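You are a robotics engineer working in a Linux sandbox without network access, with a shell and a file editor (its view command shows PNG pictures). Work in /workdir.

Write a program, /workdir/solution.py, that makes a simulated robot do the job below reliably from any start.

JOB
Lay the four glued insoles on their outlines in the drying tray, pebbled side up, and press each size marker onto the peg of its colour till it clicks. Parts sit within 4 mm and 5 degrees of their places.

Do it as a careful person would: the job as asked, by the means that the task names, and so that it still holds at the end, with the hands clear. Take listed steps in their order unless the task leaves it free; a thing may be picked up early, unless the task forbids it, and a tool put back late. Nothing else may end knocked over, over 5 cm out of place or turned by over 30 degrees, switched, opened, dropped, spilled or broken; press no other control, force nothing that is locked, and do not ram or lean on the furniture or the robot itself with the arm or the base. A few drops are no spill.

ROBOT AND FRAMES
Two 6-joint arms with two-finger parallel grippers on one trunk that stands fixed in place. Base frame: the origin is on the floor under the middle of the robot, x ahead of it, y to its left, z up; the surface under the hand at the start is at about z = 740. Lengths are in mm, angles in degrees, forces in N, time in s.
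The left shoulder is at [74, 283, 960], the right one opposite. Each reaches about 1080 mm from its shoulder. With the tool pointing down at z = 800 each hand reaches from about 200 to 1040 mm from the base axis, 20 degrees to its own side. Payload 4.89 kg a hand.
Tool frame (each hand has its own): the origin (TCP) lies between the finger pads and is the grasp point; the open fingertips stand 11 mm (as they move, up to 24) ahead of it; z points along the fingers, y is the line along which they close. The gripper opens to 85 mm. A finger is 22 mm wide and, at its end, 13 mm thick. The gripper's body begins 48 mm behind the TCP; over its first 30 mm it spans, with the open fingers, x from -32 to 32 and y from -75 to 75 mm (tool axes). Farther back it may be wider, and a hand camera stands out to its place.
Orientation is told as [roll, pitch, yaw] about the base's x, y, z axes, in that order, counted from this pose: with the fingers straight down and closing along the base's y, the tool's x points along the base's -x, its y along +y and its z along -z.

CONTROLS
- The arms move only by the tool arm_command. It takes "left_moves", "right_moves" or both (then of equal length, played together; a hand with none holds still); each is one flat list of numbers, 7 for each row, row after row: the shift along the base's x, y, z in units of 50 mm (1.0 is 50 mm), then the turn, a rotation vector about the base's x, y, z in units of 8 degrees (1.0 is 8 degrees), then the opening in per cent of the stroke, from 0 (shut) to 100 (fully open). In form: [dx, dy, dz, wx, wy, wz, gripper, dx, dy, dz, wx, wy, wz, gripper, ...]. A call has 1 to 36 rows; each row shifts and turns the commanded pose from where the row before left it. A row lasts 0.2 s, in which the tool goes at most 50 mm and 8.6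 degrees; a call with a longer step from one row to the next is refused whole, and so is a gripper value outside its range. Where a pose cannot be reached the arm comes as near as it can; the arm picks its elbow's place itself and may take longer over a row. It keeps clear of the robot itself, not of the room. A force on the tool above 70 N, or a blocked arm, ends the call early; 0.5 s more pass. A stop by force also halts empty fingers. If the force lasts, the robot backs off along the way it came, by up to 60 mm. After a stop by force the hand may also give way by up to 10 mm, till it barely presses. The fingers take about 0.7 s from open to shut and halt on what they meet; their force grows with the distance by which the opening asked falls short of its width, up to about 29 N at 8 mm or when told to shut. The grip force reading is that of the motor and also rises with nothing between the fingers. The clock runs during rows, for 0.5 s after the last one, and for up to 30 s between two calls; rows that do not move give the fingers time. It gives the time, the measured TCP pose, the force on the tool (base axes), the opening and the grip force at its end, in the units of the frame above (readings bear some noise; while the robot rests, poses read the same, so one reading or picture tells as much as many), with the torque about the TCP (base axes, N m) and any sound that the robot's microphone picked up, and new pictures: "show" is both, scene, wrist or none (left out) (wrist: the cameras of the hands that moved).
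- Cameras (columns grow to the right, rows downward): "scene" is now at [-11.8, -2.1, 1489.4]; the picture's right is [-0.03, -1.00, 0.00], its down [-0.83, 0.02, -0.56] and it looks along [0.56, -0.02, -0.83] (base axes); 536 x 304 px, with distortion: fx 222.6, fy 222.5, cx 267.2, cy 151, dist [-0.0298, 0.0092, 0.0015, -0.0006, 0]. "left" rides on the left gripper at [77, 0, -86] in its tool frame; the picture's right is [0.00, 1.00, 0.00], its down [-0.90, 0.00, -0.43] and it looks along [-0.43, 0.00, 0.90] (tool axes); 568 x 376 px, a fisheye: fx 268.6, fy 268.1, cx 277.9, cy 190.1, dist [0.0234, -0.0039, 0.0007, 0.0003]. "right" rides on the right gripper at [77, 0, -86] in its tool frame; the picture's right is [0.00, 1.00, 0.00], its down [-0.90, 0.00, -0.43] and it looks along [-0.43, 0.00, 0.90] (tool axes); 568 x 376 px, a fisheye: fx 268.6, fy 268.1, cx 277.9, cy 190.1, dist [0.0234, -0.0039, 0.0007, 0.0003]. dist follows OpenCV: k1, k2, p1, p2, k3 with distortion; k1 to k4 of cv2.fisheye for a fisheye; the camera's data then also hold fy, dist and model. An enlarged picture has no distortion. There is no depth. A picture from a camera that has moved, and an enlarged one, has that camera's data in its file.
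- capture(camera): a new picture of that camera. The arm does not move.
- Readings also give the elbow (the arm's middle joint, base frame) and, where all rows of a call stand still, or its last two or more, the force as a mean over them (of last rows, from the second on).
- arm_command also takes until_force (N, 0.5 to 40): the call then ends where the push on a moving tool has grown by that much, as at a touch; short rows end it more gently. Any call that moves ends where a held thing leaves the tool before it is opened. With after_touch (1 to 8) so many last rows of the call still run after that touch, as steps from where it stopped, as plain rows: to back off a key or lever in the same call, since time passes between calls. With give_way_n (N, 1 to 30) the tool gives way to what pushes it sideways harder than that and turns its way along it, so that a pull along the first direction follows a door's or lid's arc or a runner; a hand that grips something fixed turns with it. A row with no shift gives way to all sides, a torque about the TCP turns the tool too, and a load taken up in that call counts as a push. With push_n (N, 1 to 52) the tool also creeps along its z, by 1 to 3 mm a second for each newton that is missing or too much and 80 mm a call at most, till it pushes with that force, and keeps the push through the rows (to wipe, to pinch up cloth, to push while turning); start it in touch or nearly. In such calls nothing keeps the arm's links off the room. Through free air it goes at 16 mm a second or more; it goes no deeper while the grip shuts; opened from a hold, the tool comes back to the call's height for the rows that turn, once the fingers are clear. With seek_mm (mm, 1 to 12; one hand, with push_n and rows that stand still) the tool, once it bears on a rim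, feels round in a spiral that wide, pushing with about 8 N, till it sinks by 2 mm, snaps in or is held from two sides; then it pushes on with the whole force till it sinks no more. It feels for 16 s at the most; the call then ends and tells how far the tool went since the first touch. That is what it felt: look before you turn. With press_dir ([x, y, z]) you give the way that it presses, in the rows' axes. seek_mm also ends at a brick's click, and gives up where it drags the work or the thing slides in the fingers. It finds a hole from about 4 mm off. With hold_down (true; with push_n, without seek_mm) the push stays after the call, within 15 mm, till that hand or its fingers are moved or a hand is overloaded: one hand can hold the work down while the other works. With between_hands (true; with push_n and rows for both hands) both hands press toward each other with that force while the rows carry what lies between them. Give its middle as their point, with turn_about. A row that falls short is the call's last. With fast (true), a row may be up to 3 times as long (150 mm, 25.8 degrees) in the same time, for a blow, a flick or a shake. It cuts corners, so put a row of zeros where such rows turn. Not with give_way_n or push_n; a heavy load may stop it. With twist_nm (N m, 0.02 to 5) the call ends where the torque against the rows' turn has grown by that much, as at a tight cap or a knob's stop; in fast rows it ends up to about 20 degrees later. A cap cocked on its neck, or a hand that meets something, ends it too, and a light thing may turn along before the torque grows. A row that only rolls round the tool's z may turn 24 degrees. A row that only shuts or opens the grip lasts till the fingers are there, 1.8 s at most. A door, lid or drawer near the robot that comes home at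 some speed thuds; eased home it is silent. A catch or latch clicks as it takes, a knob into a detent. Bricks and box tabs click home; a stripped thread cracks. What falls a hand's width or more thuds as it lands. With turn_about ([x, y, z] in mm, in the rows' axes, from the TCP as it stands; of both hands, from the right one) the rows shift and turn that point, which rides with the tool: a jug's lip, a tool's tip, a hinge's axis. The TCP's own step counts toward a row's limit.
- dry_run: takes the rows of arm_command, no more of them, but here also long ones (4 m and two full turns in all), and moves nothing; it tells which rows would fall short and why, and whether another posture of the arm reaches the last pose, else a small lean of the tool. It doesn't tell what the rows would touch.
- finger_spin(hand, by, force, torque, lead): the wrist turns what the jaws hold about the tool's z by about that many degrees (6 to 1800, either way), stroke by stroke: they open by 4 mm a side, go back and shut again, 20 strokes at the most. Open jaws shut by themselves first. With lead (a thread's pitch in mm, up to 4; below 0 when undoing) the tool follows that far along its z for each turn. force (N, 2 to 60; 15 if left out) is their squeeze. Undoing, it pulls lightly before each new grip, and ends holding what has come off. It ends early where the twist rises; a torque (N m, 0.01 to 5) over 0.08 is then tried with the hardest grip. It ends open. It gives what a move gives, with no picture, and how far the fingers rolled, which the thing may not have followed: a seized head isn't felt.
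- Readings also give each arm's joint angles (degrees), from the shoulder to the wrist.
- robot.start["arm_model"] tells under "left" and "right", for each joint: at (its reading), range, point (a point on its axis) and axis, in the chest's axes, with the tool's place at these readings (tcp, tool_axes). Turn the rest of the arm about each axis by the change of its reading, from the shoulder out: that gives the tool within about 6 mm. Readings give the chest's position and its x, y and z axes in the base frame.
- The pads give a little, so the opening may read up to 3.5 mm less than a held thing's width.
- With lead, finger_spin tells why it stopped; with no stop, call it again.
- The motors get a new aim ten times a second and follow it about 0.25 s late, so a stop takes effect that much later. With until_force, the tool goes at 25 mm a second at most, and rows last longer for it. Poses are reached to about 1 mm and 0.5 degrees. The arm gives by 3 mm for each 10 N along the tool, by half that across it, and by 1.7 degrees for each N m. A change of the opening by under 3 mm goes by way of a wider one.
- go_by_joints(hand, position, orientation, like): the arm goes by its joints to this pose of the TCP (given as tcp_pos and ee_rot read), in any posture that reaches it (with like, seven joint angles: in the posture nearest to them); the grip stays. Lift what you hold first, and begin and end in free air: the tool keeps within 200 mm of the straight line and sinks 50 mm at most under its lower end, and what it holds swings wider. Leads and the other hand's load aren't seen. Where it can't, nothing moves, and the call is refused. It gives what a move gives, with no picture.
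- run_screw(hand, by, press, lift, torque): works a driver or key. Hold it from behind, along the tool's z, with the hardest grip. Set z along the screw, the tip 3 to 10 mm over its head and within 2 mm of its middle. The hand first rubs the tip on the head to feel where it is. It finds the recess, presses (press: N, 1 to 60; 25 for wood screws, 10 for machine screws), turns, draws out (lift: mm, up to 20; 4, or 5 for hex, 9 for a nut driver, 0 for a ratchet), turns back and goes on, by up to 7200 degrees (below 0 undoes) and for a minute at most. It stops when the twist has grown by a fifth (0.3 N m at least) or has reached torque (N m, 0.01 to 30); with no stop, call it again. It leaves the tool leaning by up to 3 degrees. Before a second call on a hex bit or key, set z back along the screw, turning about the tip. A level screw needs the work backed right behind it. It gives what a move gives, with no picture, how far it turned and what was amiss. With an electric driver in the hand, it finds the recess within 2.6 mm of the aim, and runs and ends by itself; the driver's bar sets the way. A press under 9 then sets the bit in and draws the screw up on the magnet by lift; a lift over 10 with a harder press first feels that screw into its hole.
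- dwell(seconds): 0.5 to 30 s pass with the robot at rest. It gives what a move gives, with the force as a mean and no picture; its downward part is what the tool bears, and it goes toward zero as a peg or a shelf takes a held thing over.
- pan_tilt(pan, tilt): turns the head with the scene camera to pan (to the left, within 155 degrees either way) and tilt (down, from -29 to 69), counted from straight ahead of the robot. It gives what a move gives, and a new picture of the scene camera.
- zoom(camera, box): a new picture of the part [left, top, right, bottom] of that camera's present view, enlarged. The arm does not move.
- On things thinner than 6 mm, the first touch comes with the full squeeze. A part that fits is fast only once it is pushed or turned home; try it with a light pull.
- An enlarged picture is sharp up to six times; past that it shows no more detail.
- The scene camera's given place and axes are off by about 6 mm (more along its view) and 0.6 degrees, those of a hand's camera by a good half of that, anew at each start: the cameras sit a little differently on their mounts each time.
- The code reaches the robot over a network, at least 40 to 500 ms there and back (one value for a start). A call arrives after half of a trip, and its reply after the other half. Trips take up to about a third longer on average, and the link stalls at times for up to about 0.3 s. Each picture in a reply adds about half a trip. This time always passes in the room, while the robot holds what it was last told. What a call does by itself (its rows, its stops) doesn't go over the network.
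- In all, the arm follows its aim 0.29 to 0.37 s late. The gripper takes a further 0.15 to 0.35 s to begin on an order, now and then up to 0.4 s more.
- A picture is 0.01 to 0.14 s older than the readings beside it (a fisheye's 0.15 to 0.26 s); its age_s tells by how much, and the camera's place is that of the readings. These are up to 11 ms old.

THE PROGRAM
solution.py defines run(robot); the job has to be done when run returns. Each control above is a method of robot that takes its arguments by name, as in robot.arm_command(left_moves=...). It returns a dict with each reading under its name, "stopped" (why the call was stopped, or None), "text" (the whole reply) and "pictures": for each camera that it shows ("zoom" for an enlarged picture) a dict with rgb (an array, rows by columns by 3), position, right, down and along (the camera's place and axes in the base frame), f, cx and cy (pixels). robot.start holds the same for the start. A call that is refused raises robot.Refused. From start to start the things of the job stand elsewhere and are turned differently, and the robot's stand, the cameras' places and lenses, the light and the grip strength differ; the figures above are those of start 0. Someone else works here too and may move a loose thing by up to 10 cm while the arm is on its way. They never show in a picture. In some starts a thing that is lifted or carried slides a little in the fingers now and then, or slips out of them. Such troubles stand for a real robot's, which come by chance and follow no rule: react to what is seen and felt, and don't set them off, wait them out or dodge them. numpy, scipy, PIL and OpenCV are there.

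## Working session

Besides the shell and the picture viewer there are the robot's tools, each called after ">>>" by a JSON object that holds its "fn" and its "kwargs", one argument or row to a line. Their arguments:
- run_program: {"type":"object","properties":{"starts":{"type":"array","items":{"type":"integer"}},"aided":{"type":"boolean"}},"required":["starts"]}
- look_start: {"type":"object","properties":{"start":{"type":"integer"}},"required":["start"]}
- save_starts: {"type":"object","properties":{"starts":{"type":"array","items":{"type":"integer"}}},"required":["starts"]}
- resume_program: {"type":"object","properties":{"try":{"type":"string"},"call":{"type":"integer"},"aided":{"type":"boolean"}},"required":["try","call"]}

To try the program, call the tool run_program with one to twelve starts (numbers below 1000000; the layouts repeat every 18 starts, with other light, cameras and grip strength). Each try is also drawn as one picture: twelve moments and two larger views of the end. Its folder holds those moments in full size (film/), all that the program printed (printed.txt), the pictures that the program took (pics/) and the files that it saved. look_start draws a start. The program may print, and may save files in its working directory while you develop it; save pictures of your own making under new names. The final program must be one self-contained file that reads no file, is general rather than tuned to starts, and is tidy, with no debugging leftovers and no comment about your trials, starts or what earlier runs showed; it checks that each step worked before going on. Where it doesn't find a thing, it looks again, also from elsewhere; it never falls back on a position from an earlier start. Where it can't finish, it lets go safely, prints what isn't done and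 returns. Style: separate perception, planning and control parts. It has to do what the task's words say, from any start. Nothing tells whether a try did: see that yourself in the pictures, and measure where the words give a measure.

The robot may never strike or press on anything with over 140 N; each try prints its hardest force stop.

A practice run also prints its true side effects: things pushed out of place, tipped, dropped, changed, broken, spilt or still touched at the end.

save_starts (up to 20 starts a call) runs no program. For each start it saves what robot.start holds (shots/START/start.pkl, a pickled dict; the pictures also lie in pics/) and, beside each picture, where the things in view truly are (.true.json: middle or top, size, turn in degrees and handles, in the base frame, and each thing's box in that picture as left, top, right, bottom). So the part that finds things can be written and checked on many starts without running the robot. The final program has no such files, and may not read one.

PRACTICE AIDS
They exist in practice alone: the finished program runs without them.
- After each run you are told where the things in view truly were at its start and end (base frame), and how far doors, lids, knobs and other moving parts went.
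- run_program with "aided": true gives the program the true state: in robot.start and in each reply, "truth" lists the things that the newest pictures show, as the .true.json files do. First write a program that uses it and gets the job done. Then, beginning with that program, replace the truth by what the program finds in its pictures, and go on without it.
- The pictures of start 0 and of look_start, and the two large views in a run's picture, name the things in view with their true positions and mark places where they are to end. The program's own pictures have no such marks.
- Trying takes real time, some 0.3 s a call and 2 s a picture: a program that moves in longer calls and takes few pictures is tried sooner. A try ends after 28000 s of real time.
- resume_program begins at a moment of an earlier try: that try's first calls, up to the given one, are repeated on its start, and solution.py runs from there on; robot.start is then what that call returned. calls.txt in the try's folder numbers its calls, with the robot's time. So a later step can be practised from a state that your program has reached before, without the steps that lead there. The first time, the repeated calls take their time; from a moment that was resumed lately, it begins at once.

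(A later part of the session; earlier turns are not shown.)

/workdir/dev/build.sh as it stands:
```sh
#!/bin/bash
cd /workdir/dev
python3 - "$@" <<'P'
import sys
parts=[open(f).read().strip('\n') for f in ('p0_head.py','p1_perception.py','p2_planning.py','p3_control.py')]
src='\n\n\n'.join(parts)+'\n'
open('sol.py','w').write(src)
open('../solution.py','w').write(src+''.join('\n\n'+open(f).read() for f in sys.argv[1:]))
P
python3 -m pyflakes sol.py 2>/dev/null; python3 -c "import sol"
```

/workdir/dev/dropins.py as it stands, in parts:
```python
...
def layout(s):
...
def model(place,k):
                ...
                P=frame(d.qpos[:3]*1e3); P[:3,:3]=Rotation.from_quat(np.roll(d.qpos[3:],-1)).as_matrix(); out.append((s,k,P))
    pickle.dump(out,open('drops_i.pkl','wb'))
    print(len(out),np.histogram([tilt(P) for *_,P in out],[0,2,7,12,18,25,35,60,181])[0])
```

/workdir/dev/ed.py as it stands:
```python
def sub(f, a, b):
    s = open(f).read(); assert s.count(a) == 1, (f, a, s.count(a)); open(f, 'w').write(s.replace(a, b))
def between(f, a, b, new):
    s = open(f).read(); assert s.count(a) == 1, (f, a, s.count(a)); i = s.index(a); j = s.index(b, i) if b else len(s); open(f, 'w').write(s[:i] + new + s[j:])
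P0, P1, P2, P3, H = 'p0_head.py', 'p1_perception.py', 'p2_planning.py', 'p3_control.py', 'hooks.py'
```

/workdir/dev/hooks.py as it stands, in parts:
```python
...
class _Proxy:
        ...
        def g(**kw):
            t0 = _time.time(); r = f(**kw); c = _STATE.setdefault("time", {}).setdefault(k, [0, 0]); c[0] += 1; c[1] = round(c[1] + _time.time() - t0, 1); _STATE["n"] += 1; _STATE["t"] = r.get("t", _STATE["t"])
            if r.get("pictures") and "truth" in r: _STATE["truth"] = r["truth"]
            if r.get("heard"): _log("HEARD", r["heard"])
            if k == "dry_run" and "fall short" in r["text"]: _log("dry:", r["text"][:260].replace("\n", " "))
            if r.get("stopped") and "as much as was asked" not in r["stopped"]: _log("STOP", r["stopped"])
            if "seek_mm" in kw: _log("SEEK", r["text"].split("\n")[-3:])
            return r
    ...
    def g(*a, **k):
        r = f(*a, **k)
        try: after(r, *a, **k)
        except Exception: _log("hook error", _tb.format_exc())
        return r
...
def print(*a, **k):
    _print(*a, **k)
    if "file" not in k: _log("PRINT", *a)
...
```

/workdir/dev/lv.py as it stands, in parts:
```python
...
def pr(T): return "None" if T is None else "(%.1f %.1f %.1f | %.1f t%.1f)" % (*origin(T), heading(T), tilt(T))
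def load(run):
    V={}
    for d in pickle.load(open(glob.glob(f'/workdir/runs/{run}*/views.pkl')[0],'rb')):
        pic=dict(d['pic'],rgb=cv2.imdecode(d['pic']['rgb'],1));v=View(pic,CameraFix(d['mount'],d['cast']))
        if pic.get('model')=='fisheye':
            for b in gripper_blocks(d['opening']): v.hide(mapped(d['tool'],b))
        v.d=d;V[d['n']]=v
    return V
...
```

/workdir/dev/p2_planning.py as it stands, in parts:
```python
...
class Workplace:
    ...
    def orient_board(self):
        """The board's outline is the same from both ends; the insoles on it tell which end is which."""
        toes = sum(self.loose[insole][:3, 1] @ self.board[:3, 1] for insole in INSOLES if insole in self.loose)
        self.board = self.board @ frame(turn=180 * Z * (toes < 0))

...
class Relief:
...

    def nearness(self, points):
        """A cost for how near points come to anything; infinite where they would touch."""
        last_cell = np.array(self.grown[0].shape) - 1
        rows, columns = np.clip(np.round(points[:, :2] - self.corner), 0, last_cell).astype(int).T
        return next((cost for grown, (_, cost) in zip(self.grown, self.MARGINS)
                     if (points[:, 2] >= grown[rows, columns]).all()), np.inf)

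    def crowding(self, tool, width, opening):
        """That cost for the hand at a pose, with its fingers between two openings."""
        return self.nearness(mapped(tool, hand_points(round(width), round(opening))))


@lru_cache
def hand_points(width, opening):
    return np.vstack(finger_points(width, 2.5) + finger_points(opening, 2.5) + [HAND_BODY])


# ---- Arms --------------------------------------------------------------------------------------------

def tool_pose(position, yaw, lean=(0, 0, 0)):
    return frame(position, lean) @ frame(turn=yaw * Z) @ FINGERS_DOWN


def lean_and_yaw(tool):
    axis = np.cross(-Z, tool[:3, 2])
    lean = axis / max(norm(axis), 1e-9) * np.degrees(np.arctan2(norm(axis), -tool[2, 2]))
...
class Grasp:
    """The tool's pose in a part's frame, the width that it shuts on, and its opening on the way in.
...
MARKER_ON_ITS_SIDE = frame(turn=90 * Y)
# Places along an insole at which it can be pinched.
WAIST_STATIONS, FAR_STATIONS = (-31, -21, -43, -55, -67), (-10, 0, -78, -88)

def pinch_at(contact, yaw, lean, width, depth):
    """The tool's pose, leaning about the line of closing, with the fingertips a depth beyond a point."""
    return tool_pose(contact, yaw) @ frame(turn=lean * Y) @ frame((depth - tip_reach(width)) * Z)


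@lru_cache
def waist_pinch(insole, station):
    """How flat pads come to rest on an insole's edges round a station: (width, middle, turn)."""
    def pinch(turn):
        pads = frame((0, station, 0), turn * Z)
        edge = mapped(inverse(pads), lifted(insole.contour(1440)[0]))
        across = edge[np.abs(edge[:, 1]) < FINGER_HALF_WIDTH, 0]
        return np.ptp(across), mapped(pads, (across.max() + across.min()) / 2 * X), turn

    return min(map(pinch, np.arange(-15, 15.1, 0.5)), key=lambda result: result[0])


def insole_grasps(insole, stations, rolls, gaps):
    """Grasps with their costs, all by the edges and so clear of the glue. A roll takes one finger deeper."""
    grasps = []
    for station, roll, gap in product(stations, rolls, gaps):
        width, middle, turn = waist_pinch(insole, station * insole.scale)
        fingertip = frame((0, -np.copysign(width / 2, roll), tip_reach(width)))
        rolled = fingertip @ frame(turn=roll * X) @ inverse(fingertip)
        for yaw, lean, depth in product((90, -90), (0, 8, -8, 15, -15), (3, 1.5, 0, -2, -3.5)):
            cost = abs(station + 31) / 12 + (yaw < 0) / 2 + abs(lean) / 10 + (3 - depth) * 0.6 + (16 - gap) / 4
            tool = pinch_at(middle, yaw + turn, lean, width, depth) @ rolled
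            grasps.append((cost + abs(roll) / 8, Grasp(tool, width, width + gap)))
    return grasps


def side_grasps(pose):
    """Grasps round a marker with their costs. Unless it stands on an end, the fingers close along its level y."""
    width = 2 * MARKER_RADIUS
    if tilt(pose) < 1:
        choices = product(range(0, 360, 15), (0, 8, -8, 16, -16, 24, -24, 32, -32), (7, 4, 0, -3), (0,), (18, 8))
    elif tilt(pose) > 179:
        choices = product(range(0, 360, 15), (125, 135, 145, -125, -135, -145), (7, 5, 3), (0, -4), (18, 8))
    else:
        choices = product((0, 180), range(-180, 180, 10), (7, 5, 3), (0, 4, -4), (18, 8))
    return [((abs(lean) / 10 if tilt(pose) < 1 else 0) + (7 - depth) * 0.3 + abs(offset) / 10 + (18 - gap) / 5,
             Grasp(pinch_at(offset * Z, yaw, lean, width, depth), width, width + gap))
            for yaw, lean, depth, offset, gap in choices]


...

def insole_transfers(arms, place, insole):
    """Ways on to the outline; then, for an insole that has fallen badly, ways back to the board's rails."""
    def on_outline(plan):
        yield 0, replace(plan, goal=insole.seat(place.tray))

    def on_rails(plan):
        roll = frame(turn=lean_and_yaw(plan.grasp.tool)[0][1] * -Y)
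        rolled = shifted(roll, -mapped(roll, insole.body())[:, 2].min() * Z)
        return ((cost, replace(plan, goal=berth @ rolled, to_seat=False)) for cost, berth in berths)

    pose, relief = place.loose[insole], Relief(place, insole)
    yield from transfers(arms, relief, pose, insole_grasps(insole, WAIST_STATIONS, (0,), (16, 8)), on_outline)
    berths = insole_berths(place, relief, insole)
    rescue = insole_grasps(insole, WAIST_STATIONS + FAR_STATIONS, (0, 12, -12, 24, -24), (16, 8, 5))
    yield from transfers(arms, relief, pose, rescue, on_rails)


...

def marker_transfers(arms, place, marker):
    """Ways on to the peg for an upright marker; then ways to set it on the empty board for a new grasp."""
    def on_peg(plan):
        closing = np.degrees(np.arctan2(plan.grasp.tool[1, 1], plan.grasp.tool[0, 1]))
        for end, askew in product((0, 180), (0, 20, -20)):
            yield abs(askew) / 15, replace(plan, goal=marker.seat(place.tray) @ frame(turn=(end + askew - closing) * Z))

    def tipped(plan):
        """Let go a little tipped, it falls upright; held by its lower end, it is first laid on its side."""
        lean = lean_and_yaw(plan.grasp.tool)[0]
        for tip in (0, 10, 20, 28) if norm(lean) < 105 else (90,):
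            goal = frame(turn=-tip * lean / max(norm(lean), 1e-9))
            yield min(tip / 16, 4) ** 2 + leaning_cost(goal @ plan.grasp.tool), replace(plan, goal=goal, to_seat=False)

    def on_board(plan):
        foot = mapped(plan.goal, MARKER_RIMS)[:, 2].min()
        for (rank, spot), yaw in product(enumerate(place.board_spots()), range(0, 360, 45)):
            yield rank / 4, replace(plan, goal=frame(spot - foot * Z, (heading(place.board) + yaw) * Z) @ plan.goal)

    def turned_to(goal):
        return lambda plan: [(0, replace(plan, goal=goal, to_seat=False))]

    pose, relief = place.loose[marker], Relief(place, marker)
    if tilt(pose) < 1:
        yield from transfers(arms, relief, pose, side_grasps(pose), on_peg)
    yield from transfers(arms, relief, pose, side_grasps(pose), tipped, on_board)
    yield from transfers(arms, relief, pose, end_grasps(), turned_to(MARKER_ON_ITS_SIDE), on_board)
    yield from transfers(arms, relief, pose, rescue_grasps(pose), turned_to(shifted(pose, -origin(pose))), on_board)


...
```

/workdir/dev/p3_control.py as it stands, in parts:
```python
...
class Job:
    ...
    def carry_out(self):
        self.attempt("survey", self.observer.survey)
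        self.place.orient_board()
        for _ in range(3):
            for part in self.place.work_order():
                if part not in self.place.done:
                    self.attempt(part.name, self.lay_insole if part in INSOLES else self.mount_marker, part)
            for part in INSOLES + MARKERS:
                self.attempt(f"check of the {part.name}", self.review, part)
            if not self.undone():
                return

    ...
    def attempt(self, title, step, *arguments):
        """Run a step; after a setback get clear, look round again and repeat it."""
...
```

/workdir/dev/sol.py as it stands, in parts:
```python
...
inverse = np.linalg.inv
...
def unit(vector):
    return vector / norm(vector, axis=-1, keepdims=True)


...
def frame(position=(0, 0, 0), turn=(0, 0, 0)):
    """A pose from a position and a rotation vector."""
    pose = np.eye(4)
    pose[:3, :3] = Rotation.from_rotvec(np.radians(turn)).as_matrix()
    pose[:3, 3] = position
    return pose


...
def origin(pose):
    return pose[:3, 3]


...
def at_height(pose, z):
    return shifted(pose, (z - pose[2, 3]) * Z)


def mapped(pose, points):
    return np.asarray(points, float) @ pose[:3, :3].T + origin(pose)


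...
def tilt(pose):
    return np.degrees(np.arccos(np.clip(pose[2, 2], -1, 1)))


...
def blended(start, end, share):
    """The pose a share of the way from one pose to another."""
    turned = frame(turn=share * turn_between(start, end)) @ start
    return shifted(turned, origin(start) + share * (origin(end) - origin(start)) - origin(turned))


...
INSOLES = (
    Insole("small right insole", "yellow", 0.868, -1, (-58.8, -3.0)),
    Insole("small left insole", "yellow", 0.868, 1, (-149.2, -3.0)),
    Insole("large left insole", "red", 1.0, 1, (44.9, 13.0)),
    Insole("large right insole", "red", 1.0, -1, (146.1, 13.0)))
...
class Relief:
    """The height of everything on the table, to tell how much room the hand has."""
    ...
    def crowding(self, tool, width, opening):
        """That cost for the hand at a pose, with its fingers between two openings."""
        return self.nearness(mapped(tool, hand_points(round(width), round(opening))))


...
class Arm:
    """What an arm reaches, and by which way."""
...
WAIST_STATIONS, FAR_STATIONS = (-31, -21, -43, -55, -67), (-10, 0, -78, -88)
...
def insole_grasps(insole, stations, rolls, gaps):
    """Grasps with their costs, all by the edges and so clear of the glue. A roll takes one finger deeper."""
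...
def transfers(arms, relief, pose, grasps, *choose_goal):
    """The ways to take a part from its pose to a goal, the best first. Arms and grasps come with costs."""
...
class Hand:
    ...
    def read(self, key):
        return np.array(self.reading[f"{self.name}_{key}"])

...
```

View /workdir/pics/a.png

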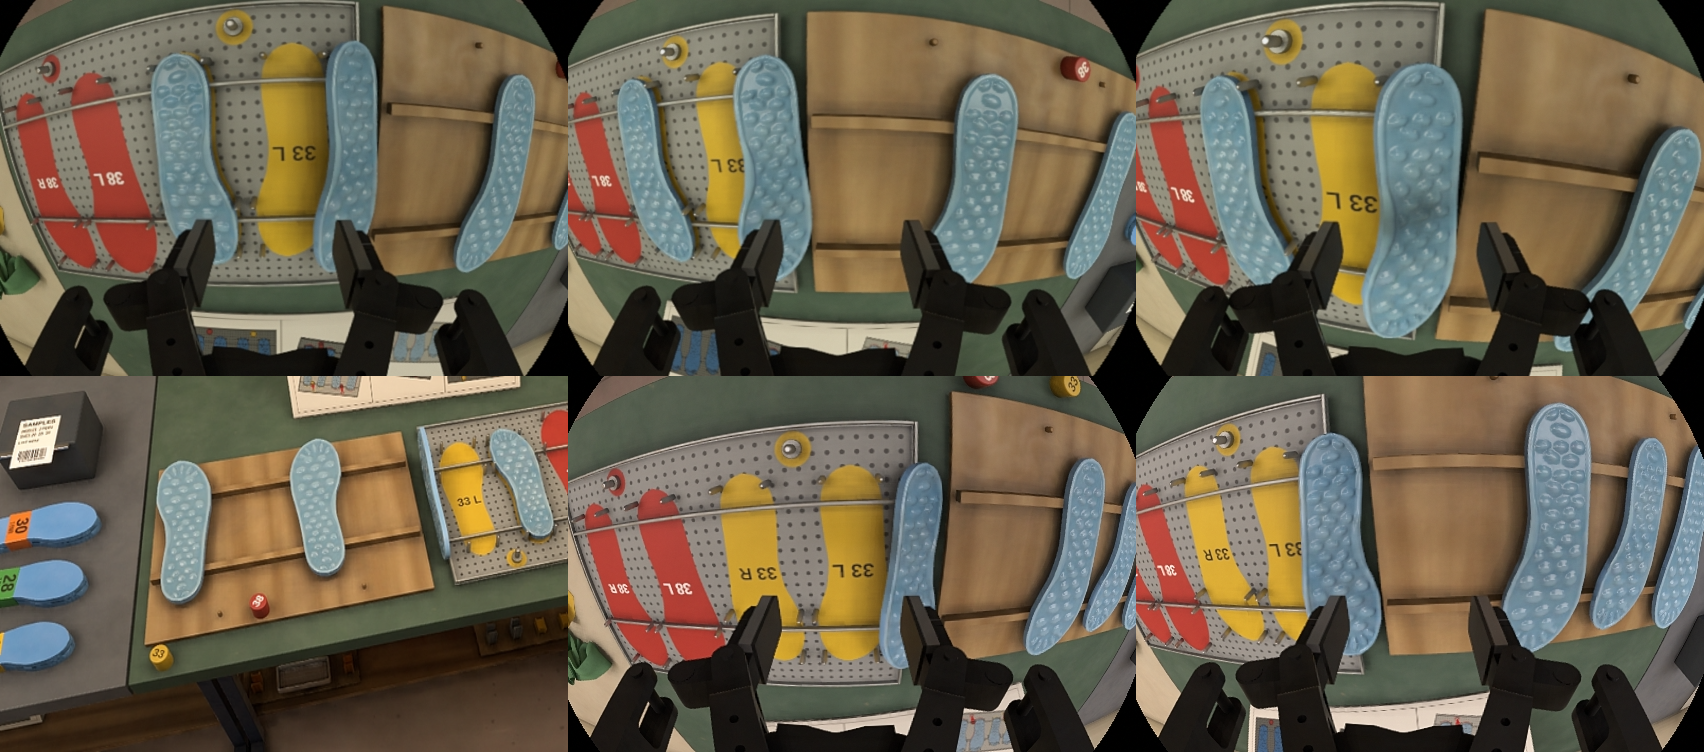

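```bash
cd /workdir/dev; cat > /tmp/chk.py <<'E'
import sys; sys.path.insert(0,'/workdir/dev')
from dropins import *
out=pickle.load(open('drops_i.pkl','rb')); part=int(sys.argv[1])
for j,(s,k,P) in enumerate(out):
    if j%2!=part: continue
    st,place=layout(s); i=INSOLES[k]
    for x in INSOLES[:k]: place.done.add(x); del place.loose[x]
    place.loose[i]=P; arms=[(0,Arm('right',st)),(3,Arm('left',st))]; rel=Relief(place,i)
    seat=lambda plan:[(0,replace(plan,goal=i.seat(place.tray)))]
    if next(transfers(arms,rel,P,insole_grasps(i,WAIST_STATIONS,(0,),(16,8)),seat),None): continue
    r=[bool(next(transfers(arms,rel,P,insole_grasps(i,WAIST_STATIONS+FAR_STATIONS,(0,),(16,8,5)),seat),None))]
    for rolls in ((0,),(6,-6),(12,-12)):
        r.append(any(np.isfinite(rel.crowding(P@g.tool,g.width,g.opening)) for c,g in insole_grasps(i,WAIST_STATIONS+FAR_STATIONS,rolls,(8,5))))
    print(j,s,k,pr(P),r,flush=True)
E
python3 /tmp/chk.py 0 > d0.txt & python3 /tmp/chk.py 1 > d1.txt; wait; cat d0.txt d1.txt; cd ../runs; grep -h "PLAN.*insole.*False" 025_*/log.txt; grep -h -A1 -E "PRINT.*DROPPED" 025_*/log.txt | grep -c DROPPED; for f in 025_*; do echo $f; grep -E "DROPPED|lying.*t[0-9]{2}\.|PLAN" $f/log.txt | cut -c1-170 | uniq -f2 | head -24; done
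```

```text
86 3 2 (481.4 -129.2 758.7 | -80.4 t7.8) [False, False, False, False]
148 6 0 (584.9 -58.4 760.1 | -95.5 t40.3) [False, False, False, False]
194 8 0 (545.2 -124.8 761.8 | -101.2 t44.4) [False, False, False, False]
246 10 1 (526.5 -41.9 760.0 | -86.3 t0.1) [True, True, False, False]
322 13 1 (563.7 -56.9 760.8 | -95.0 t39.0) [False, False, False, False]
364 15 0 (600.5 -89.7 760.0 | -75.2 t0.1) [True, True, True, True]
398 16 2 (441.5 -158.5 759.8 | -93.8 t29.3) [False, False, False, False]
33 1 1 (573.2 157.4 760.0 | -85.2 t0.1) [True, True, True, True]
137 5 2 (570.3 -29.2 758.2 | -85.2 t11.4) [False, False, False, False]
251 10 1 (527.3 -42.1 760.0 | -90.2 t0.0) [False, False, False, False]
253 10 2 (544.1 -131.9 758.5 | -78.7 t8.7) [False, False, False, False]
359 14 3 (522.3 -65.7 748.0 | 175.1 t0.0) [False, False, False, False]
363 15 0 (585.1 -288.1 755.6 | 29.2 t17.0) [False, False, True, True]
[103|223] PLAN small left insole right (415.2 -143.5 775.4 | y-1.2 l-7.7,2.6) -> (423.7 -71.1 783.8 | y-2.2 l0.1,7.7) w55.6 o71.6 False
[114|236] PLAN small left insole right (583.4 -148.1 773.6 | y3.5 l-5.6,-1.4) -> (627.8 -78.8 786.6 | y-176.8 l-0.0,-1.4) w51.1 o67.1 False
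14
025_start13
[27|60] PLAN small right insole right (558.2 26.2 777.7 | y-4.5 l-0.0,-0.0) -> (535.2 -200.2 770.7 | y-3.5 l-0.0,-0.0) w51.1 o67.1 True
[36|77] PRINT small right insole: DROPPED at -206
[50|107]  lying small right insole (574.4 -44.5 761.4 | -91.6 t12.6) 0.77 true[575.0, -44.0, 765.0] y-91.0 t12 z[744.0, 787.0]
[51|107] PLAN small right insole right (547.7 -44.9 777.7 | y-5.2 l-9.9,1.1) -> (538.0 -200.7 772.1 | y-3.5 l0.5,8.0) w51.1 o67.1 True
[78|150] PLAN small left insole right (550.2 239.1 777.7 | y1.4 l0.0,-0.0) -> (534.9 -101.9 770.7 | y3.5 l0.0,-0.0) w51.1 o67.1 True
[87|171] PRINT small left insole: DROPPED at -187
[102|201] PLAN small left insole right (538.1 -62.6 778.8 | y-0.2 l1.6,-7.3) -> (535.3 -102.3 770.7 | y3.5 l0.0,-0.0) w51.1 o67.1 True
[129|242] PLAN large left insole right (549.8 136.1 776.2 | y4.5 l0.0,-0.0) -> (547.1 -295.2 769.2 | y3.0 l0.0,-0.0) w58.6 o74.6 True
[138|261] PRINT large left insole: DROPPED at -185
[152|291]  lying large left insole (578.0 -58.2 763.1 | -94.8 t32.5) 0.84 true[579.0, -56.0, 766.0] y-94.0 t35 z[732.0, 800.0]
[164|326]  lying large left insole (578.0 -58.4 763.1 | -94.8 t32.4) 0.82 true[579.0, -56.0, 766.0] y-94.0 t35 z[732.0, 800.0]
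[176|360]  lying large left insole (578.3 -58.3 762.9 | -94.7 t32.5) 0.82 true[579.0, -56.0, 766.0] y-94.0 t35 z[732.0, 800.0]
[188|395]  lying large left insole (578.6 -57.8 762.5 | -95.0 t31.6) 0.75 true[579.0, -56.0, 766.0] y-94.0 t35 z[732.0, 800.0]
[200|431]  lying large left insole (578.2 -58.2 763.0 | -94.7 t32.7) 0.88 true[579.0, -56.0, 766.0] y-94.0 t35 z[732.0, 800.0]
[212|465]  lying large left insole (578.2 -58.4 763.1 | -94.7 t32.4) 0.82 true[579.0, -56.0, 766.0] y-94.0 t35 z[732.0, 800.0]
[224|498]  lying large left insole (578.1 -58.3 763.0 | -94.7 t32.7) 0.84 true[579.0, -56.0, 766.0] y-94.0 t35 z[732.0, 800.0]
[236|532]  lying large left insole (578.5 -58.4 762.9 | -94.6 t32.6) 0.83 true[579.0, -56.0, 766.0] y-94.0 t35 z[732.0, 800.0]
[248|566]  lying large left insole (578.2 -58.2 762.6 | -94.7 t32.2) 0.79 true[579.0, -56.0, 766.0] y-94.0 t35 z[732.0, 800.0]
025_start14
[31|77] PLAN small right insole right (507.7 -123.4 777.7 | y-4.6 l-0.0,-0.0) -> (563.7 -509.6 770.7 | y179.4 l0.0,0.0) w51.1 o67.1 True
[40|100] PRINT small right insole: DROPPED at 197
[62|149] PLAN small right insole right (512.0 -217.2 770.7 | y-61.9 l-0.0,-0.0) -> (584.2 -510.3 770.7 | y179.4 l0.0,0.0) w51.2 o67.2 True
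[93|218] PLAN small left insole right (499.7 89.4 777.7 | y1.4 l0.0,-0.0) -> (569.1 -607.7 770.7 | y-173.5 l-0.0,0.0) w51.1 o67.1 True
[102|243] PRINT small left insole: DROPPED at 184
[136|317] PLAN small left insole right (537.0 -233.2 771.7 | y-91.6 l3.2,-0.7) -> (579.1 -606.5 770.8 | y-172.1 l-0.0,0.0) w50.7 o66.7 True
[168|393] PLAN large left insole right (499.5 -13.5 776.2 | y4.4 l0.0,-0.0) -> (547.4 -415.2 769.2 | y-174.1 l-0.0,0.0) w58.6 o74.6 True
[177|419] PRINT large left insole: DROPPED at 179
[199|465] PLAN large left insole right (534.3 -258.0 772.6 | y65.1 l-2.0,6.3) -> (537.0 -416.2 768.8 | y5.4 l0.0,-0.0) w60.4 o76.4 True
[229|524] PLAN large right insole right (497.5 185.2 776.1 | y177.9 l-0.3,-8.0) -> (543.9 -304.8 769.1 | y-0.1 l0.0,8.0) w58.6 o74.6 True
[240|563] PRINT large right insole: DROPPED at 179
[254|593]  lying large right insole (511.8 -276.4 762.5 | 104.3 t12.1) 0.87 true[512.0, -278.0, 766.0] y104.0 t14 z[749.0, 783.0]
[255|593] PLAN large right insole right (542.0 -267.7 780.4 | y11.4 l11.5,3.7) -> (541.7 -305.0 770.7 | y-0.1 l-0.0,-0.0) w58.6 o74.6 True
025_start16
[27|65] PLAN small right insole right (407.1 -73.9 777.7 | y-4.5 l-0.0,-0.0) -> (402.8 -298.8 770.7 | y-0.8 l-0.0,-0.0) w51.1 o67.1 True
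[36|86] PRINT small right insole: DROPPED at -181
[51|118]  lying small right insole (430.1 -165.5 764.9 | -91.8 t15.9) 0.95 true[431.0, -167.0, 768.0] y-92.0 t17 z[749.0, 788.0]
[52|118] PLAN small right insole right (410.4 -173.7 779.2 | y-3.3 l15.2,-4.5) -> (411.7 -299.1 770.4 | y1.7 l0.0,-0.0) w52.8 o68.8 True
[79|167] PLAN small left insole right (399.3 139.0 777.7 | y1.3 l0.0,-0.0) -> (398.5 -200.8 770.7 | y6.2 l0.0,-0.0) w51.1 o67.1 True
[88|190] PRINT small left insole: DROPPED at -208
[102|223]  lying small left insole (423.0 -150.3 760.5 | -90.0 t20.4) 0.86 true[424.0, -149.0, 764.0] y-90.0 t23 z[739.0, 789.0]
[103|223] PLAN small left insole right (415.2 -143.5 775.4 | y-1.2 l-7.7,2.6) -> (423.7 -71.1 783.8 | y-2.2 l0.1,7.7) w55.6 o71.6 False
[123|267] PLAN small left insole right (402.9 -72.7 777.7 | y3.5 l0.0,-0.0) -> (398.2 -200.7 770.7 | y6.2 l0.0,-0.0) w51.1 o67.1 True
[150|315] PLAN large left insole right (399.2 35.9 776.2 | y4.4 l0.0,-0.0) -> (419.2 -393.4 769.2 | y5.7 l0.0,-0.0) w58.6 o74.6 True
[159|337] PRINT large left insole: DROPPED at -193
[173|367]  lying large left insole (436.7 -158.1 765.0 | -91.1 t30.3) 0.89 true[438.0, -156.0, 768.0] y-91.0 t33 z[735.0, 800.0]
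[185|403]  lying large left insole (436.7 -158.0 764.9 | -91.2 t30.2) 0.88 true[438.0, -156.0, 768.0] y-91.0 t33 z[735.0, 800.0]
[197|441]  lying large left insole (436.6 -157.9 764.8 | -91.2 t30.2) 0.87 true[438.0, -156.0, 768.0] y-91.0 t33 z[735.0, 800.0]
[209|476]  lying large left insole (436.7 -157.9 764.9 | -91.2 t30.3) 0.9 true[438.0, -156.0, 768.0] y-91.0 t33 z[735.0, 800.0]
[221|512]  lying large left insole (436.8 -158.1 764.9 | -91.2 t30.4) 0.9 true[438.0, -156.0, 768.0] y-91.0 t33 z[735.0, 800.0]
[233|547]  lying large left insole (436.6 -158.0 764.9 | -91.2 t30.4) 0.91 true[438.0, -156.0, 768.0] y-91.0 t33 z[735.0, 800.0]
[245|584]  lying large left insole (436.8 -158.2 765.1 | -91.2 t30.4) 0.86 true[438.0, -156.0, 768.0] y-91.0 t33 z[735.0, 800.0]
[257|620]  lying large left insole (436.7 -158.1 764.8 | -91.2 t30.4) 0.88 true[438.0, -156.0, 768.0] y-91.0 t33 z[735.0, 800.0]
[269|656]  lying large left insole (436.6 -157.8 764.8 | -91.1 t30.2) 0.87 true[438.0, -156.0, 768.0] y-91.0 t33 z[735.0, 800.0]
025_start6
[27|60] PLAN small right insole right (557.8 26.1 777.7 | y-4.8 l-0.0,-0.0) -> (562.0 -201.4 770.7 | y-4.1 l-0.0,-0.0) w51.1 o67.1 True
[36|77] PRINT small right insole: DROPPED at -200
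[50|105]  lying small right insole (586.2 -53.2 757.1 | -94.9 t31.1) 0.94 true[587.0, -51.0, 761.0] y-94.0 t34 z[732.0, 790.0]
[62|140]  lying small right insole (586.2 -53.1 757.4 | -94.8 t31.1) 0.96 true[587.0, -51.0, 761.0] y-94.0 t34 z[732.0, 790.0]
[74|176]  lying small right insole (586.4 -53.2 757.5 | -94.7 t31.2) 0.96 true[587.0, -51.0, 761.0] y-94.0 t34 z[732.0, 790.0]
[86|212]  lying small right insole (586.3 -53.0 757.6 | -94.8 t31.2) 0.97 true[587.0, -51.0, 761.0] y-94.0 t34 z[732.0, 790.0]
[98|248]  lying small right insole (586.3 -53.1 757.4 | -94.9 t31.1) 0.94 true[587.0, -51.0, 761.0] y-94.0 t34 z[732.0, 790.0]
[110|284]  lying small right insole (586.7 -53.1 757.2 | -94.8 t30.8) 0.95 true[587.0, -51.0, 761.0] y-94.0 t34 z[732.0, 790.0]
[122|318]  lying small right insole (586.9 -53.0 757.8 | -94.4 t30.8) 0.95 true[587.0, -51.0, 761.0] y-94.0 t34 z[732.0, 790.0]
[134|352]  lying small right insole (586.3 -53.0 757.5 | -94.7 t31.2) 0.96 true[587.0, -51.0, 761.0] y-94.0 t34 z[732.0, 790.0]
[146|386]  lying small right insole (586.6 -53.2 757.8 | -94.3 t30.9) 0.94 true[587.0, -51.0, 761.0] y-94.0 t34 z[732.0, 790.0]
025_start8
[27|68] PLAN small right insole right (537.0 -38.6 777.7 | y-4.5 l-0.0,-0.0) -> (489.9 -262.8 770.7 | y-8.1 l-0.0,-0.0) w51.1 o67.1 True
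[36|89] PRINT small right insole: DROPPED at -192
[50|120]  lying small right insole (544.2 -117.9 757.4 | -98.4 t31.0) 0.97 true[545.0, -117.0, 761.0] y-98.0 t35 z[732.0, 791.0]
[62|158]  lying small right insole (544.3 -118.2 757.4 | -98.5 t31.0) 0.98 true[545.0, -117.0, 761.0] y-98.0 t35 z[732.0, 791.0]
[74|196]  lying small right insole (544.3 -118.2 757.4 | -98.5 t31.1) 0.97 true[545.0, -117.0, 761.0] y-98.0 t35 z[732.0, 791.0]
[86|235]  lying small right insole (544.3 -118.1 757.5 | -98.4 t31.1) 0.97 true[545.0, -117.0, 761.0] y-98.0 t35 z[732.0, 791.0]
[98|274]  lying small right insole (544.2 -118.1 757.8 | -98.5 t31.3) 0.98 true[545.0, -117.0, 761.0] y-98.0 t35 z[732.0, 791.0]
[110|313]  lying small right insole (544.2 -118.1 757.6 | -98.4 t31.1) 0.97 true[545.0, -117.0, 761.0] y-98.0 t35 z[732.0, 791.0]
[122|349]  lying small right insole (544.2 -118.2 757.8 | -98.4 t31.3) 0.97 true[545.0, -117.0, 761.0] y-98.0 t35 z[732.0, 791.0]
[134|386]  lying small right insole (544.2 -118.0 757.0 | -98.4 t31.0) 0.98 true[545.0, -117.0, 761.0] y-98.0 t35 z[732.0, 791.0]
[146|424]  lying small right insole (544.3 -117.9 757.3 | -98.5 t31.0) 0.96 true[545.0, -117.0, 761.0] y-98.0 t35 z[732.0, 791.0]
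025_start9
[31|72] PLAN small right insole right (608.3 -73.6 777.7 | y-4.5 l-0.0,-0.0) -> (586.6 -292.0 770.7 | y-3.1 l-0.0,-0.0) w51.1 o67.1 True
[40|90] PRINT small right insole: DROPPED at -202
[58|132]  lying small right insole (624.5 -141.6 762.8 | -87.4 t13.2) 0.84 true[624.0, -141.0, 766.0] y-87.0 t13 z[746.0, 787.0]
[59|132] PLAN small right insole right (595.6 -143.4 779.7 | y-0.3 l-11.7,-6.3) -> (586.5 -291.8 772.2 | y-3.2 l-0.0,-0.0) w51.1 o67.1 True
[89|180] PLAN small left insole right (600.4 139.1 777.7 | y1.5 l0.0,-0.0) -> (586.1 -193.6 770.7 | y3.9 l0.0,-0.0) w51.1 o67.1 True
[98|202] PRINT small left insole: DROPPED at -199
[113|236]  lying small left insole (610.7 -151.8 763.3 | -91.1 t29.7) 0.88 true[610.0, -150.0, 767.0] y-91.0 t31 z[740.0, 793.0]
[114|236] PLAN small left insole right (583.4 -148.1 773.6 | y3.5 l-5.6,-1.4) -> (627.8 -78.8 786.6 | y-176.8 l-0.0,-1.4) w51.1 o67.1 False
```

```bash
cd /workdir/dev; cat > e_ins3.py <<'E'
from ed import *
between(P2,'def insole_grasps','def side_grasps','''@lru_cache
def insole_grasps(insole):
    """Grasps with their costs, all by the edges and so clear of the glue."""
    grasps = []
    for station in (-31, -21, -43, -55, -67, -10, -78, 0, -88):
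        width, middle, turn = waist_pinch(insole, station * insole.scale)
        for yaw, lean, depth, gap in product((90, -90), (0, 8, -8, 15, -15), (3, 1.5, 0, -2, -3.5), (16, 8, 5)):
            cost = abs(station + 31) / 12 + (yaw < 0) / 2 + abs(lean) / 10 + (3 - depth) * 0.6 + 32 / gap - 2
            grasps.append((cost, Grasp(pinch_at(middle, yaw + turn, lean, width, depth), width, width + gap)))
    return grasps


''')
sub(P2,'@lru_cache\ndef waist_pinch(insole, station):','def waist_pinch(insole, station):')
between(P2,'def insole_transfers','def marker_transfers','''def insole_transfers(arms, place, insole):
    def on_outline(plan):
        yield 0, replace(plan, goal=insole.seat(place.tray))

    return transfers(arms, Relief(place, insole), place.loose[insole], insole_grasps(insole), on_outline)


''')
between(P2,'# Places along an insole','\n\ndef pinch_at','')
between(P2,'    def nearness(self, points):','@lru_cache\ndef hand_points','''    def crowding(self, tool, width, opening):
        """A cost for the hand at a pose with its fingers between two openings; infinite where it would touch."""
        points = mapped(tool, hand_points(round(width), round(opening)))
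        last_cell = np.array(self.grown[0].shape) - 1
        rows, columns = np.clip(np.round(points[:, :2] - self.corner), 0, last_cell).astype(int).T
        return next((cost for grown, (_, cost) in zip(self.grown, self.MARGINS)
                     if (points[:, 2] >= grown[rows, columns]).all()), np.inf)


''')
E
python3 e_ins3.py; cp bak5/p3_control.py p3_control.py; python3 - <<'E'
from ed import *
sub(P3,'''        self.attempt("survey", self.observer.survey)
''','''        self.attempt("survey", self.observer.survey)
        self.place.orient_board()
''')
E
./build.sh; diff bak5/p2_planning.py p2_planning.py
cat > t_skew.py <<'E'
from dropins import *
rng=np.random.default_rng(int(sys.argv[1])); res={}
for s in (0,3,6,8,10,13,16)[int(sys.argv[1])::2]+(5,):
    for k,i in enumerate(INSOLES):
        st,place=layout(s); m=model(place,k); d=mujoco.MjData(m); a,b=at_height(place.loose[i],800),at_height(i.seat(place.tray),800)
        xa,xb=[mapped(inverse(place.tray),origin(p))[0] for p in (a,b)]
        for x in INSOLES[:k]: place.done.add(x); del place.loose[x]
        arms=[(0,Arm('right',st)),(3,Arm('left',st))]; rel=Relief(place,i); seat=lambda plan:[(0,replace(plan,goal=i.seat(place.tray)))]
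        for skew in (0,15,30,-30):
            for x in (-235,-222,-210,-198,-186,-174):
                P=blended(a,b,(x+rng.uniform(-6,6)-xa)/(xb-xa))@frame(turn=skew*Z); mujoco.mj_resetData(m,d)
                d.qpos[:]=(*origin(P)/1e3,*np.roll(Rotation.from_matrix(P[:3,:3]).as_quat(),1)); d.qvel[:]=(*(unit(origin(b-a))*rng.uniform(0,80)+rng.normal(0,15,3))/1e3,*rng.normal(0,.7,3)); mujoco.mj_step(m,d,1200)
                P=frame(d.qpos[:3]*1e3); P[:3,:3]=Rotation.from_quat(np.roll(d.qpos[3:],-1)).as_matrix()
                touch=any(m.geom_type[c.geom1]==7 and m.geom_type[c.geom2]==7 for c in d.contact)
                ok=bool(next(transfers(arms,rel,P,insole_grasps(i),seat),None))
                res.setdefault(skew,[]).append((k,x,ok,touch,tilt(P)))
for skew,r in res.items():
    r=np.array(r); print(skew,len(r),'no plan',int((1-r[:,2]).sum()),[int((1-r[r[:,0]==k,2]).sum()) for k in range(4)],'touch',int(r[:,3].sum()),'tilt>25',(r[:,4]>25).sum())
E
time (python3 t_skew.py 0 > d0.txt & python3 t_skew.py 1 > d1.txt; wait); cat d0.txt d1.txt
```

```text
42a43,47
>     def orient_board(self):
>         """The board's outline is the same from both ends; the insoles on it tell which end is which."""
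>         toes = sum(self.loose[insole][:3, 1] @ self.board[:3, 1] for insole in INSOLES if insole in self.loose)
>         self.board = self.board @ frame(turn=180 * Z * (toes < 0))
> 
244c249
<     for station in (-31, -21, -43, -55, -67):
---
>     for station in (-31, -21, -43, -55, -67, -10, -78, 0, -88):
246,247c251,252
<         for yaw, lean, depth, gap in product((90, -90), (0, 8, -8, 15, -15), (3, 1.5, 0, -2, -3.5), (16, 8)):
<             cost = abs(station + 31) / 12 + (yaw < 0) / 2 + abs(lean) / 10 + (3 - depth) * 0.6 + (16 - gap) / 4
---
>         for yaw, lean, depth, gap in product((90, -90), (0, 8, -8, 15, -15), (3, 1.5, 0, -2, -3.5), (16, 8, 5)):
>             cost = abs(station + 31) / 12 + (yaw < 0) / 2 + abs(lean) / 10 + (3 - depth) * 0.6 + 32 / gap - 2
0 120 no plan 17 [4, 3, 6, 4] touch 18 tilt>25 15
15 120 no plan 3 [0, 0, 2, 1] touch 31 tilt>25 4
30 120 no plan 0 [0, 0, 0, 0] touch 42 tilt>25 3
-30 120 no plan 2 [0, 1, 1, 0] touch 13 tilt>25 2
0 96 no plan 12 [2, 4, 4, 2] touch 14 tilt>25 15
15 96 no plan 3 [0, 0, 1, 2] touch 23 tilt>25 2
30 96 no plan 0 [0, 0, 0, 0] touch 40 tilt>25 1
-30 96 no plan 0 [0, 0, 0, 0] touch 15 tilt>25 1
real	1m28.419s
user	2m50.303s
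sys	0m0.499s
```

```bash
cd /workdir/dev; ./build.sh; cmp sol.py ../solution.py; python3 - <<'E'
import ast,re,collections
src=open('/workdir/solution.py').read(); t=ast.parse(src)
print('lines',src.count('\n'),'long',[i+1 for i,l in enumerate(src.split('\n')) if len(l)>120],'trail',[i+1 for i,l in enumerate(src.split('\n')) if l!=l.rstrip()])
words=collections.Counter(re.findall(r'\w+',src)); names=set()
for n in ast.walk(t):
    if isinstance(n,(ast.FunctionDef,ast.ClassDef)): names.add(n.name)
    elif isinstance(n,ast.Name) and isinstance(n.ctx,ast.Store): names.add(n.id)
    elif isinstance(n,ast.Attribute) and isinstance(n.ctx,ast.Store): names.add(n.attr)
    elif isinstance(n,ast.alias): names.add(n.asname or n.name)
    elif isinstance(n,ast.arg): names.add(n.arg)
print('unused',[n for n in names if words[n]<2])
for f in ast.walk(t):
    if isinstance(f,ast.FunctionDef):
        st={n.id for n in ast.walk(f) if isinstance(n,ast.Name) and isinstance(n.ctx,ast.Store)}|{a.arg for a in f.args.args}
        ld={n.id for n in ast.walk(f) if isinstance(n,ast.Name) and isinstance(n.ctx,ast.Load)}
        u=st-ld-{'_','self'}
        if u: print(f.name,u)
print(re.findall(r'.*(?:open\(|truth|pickle|start \d|trial).*',src))
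E
python3 t_plan.py 2>&1 | tail -25 | cut -c1-200
```

```text
lines 1964 long [] trail []
unused ['run']
[]
```

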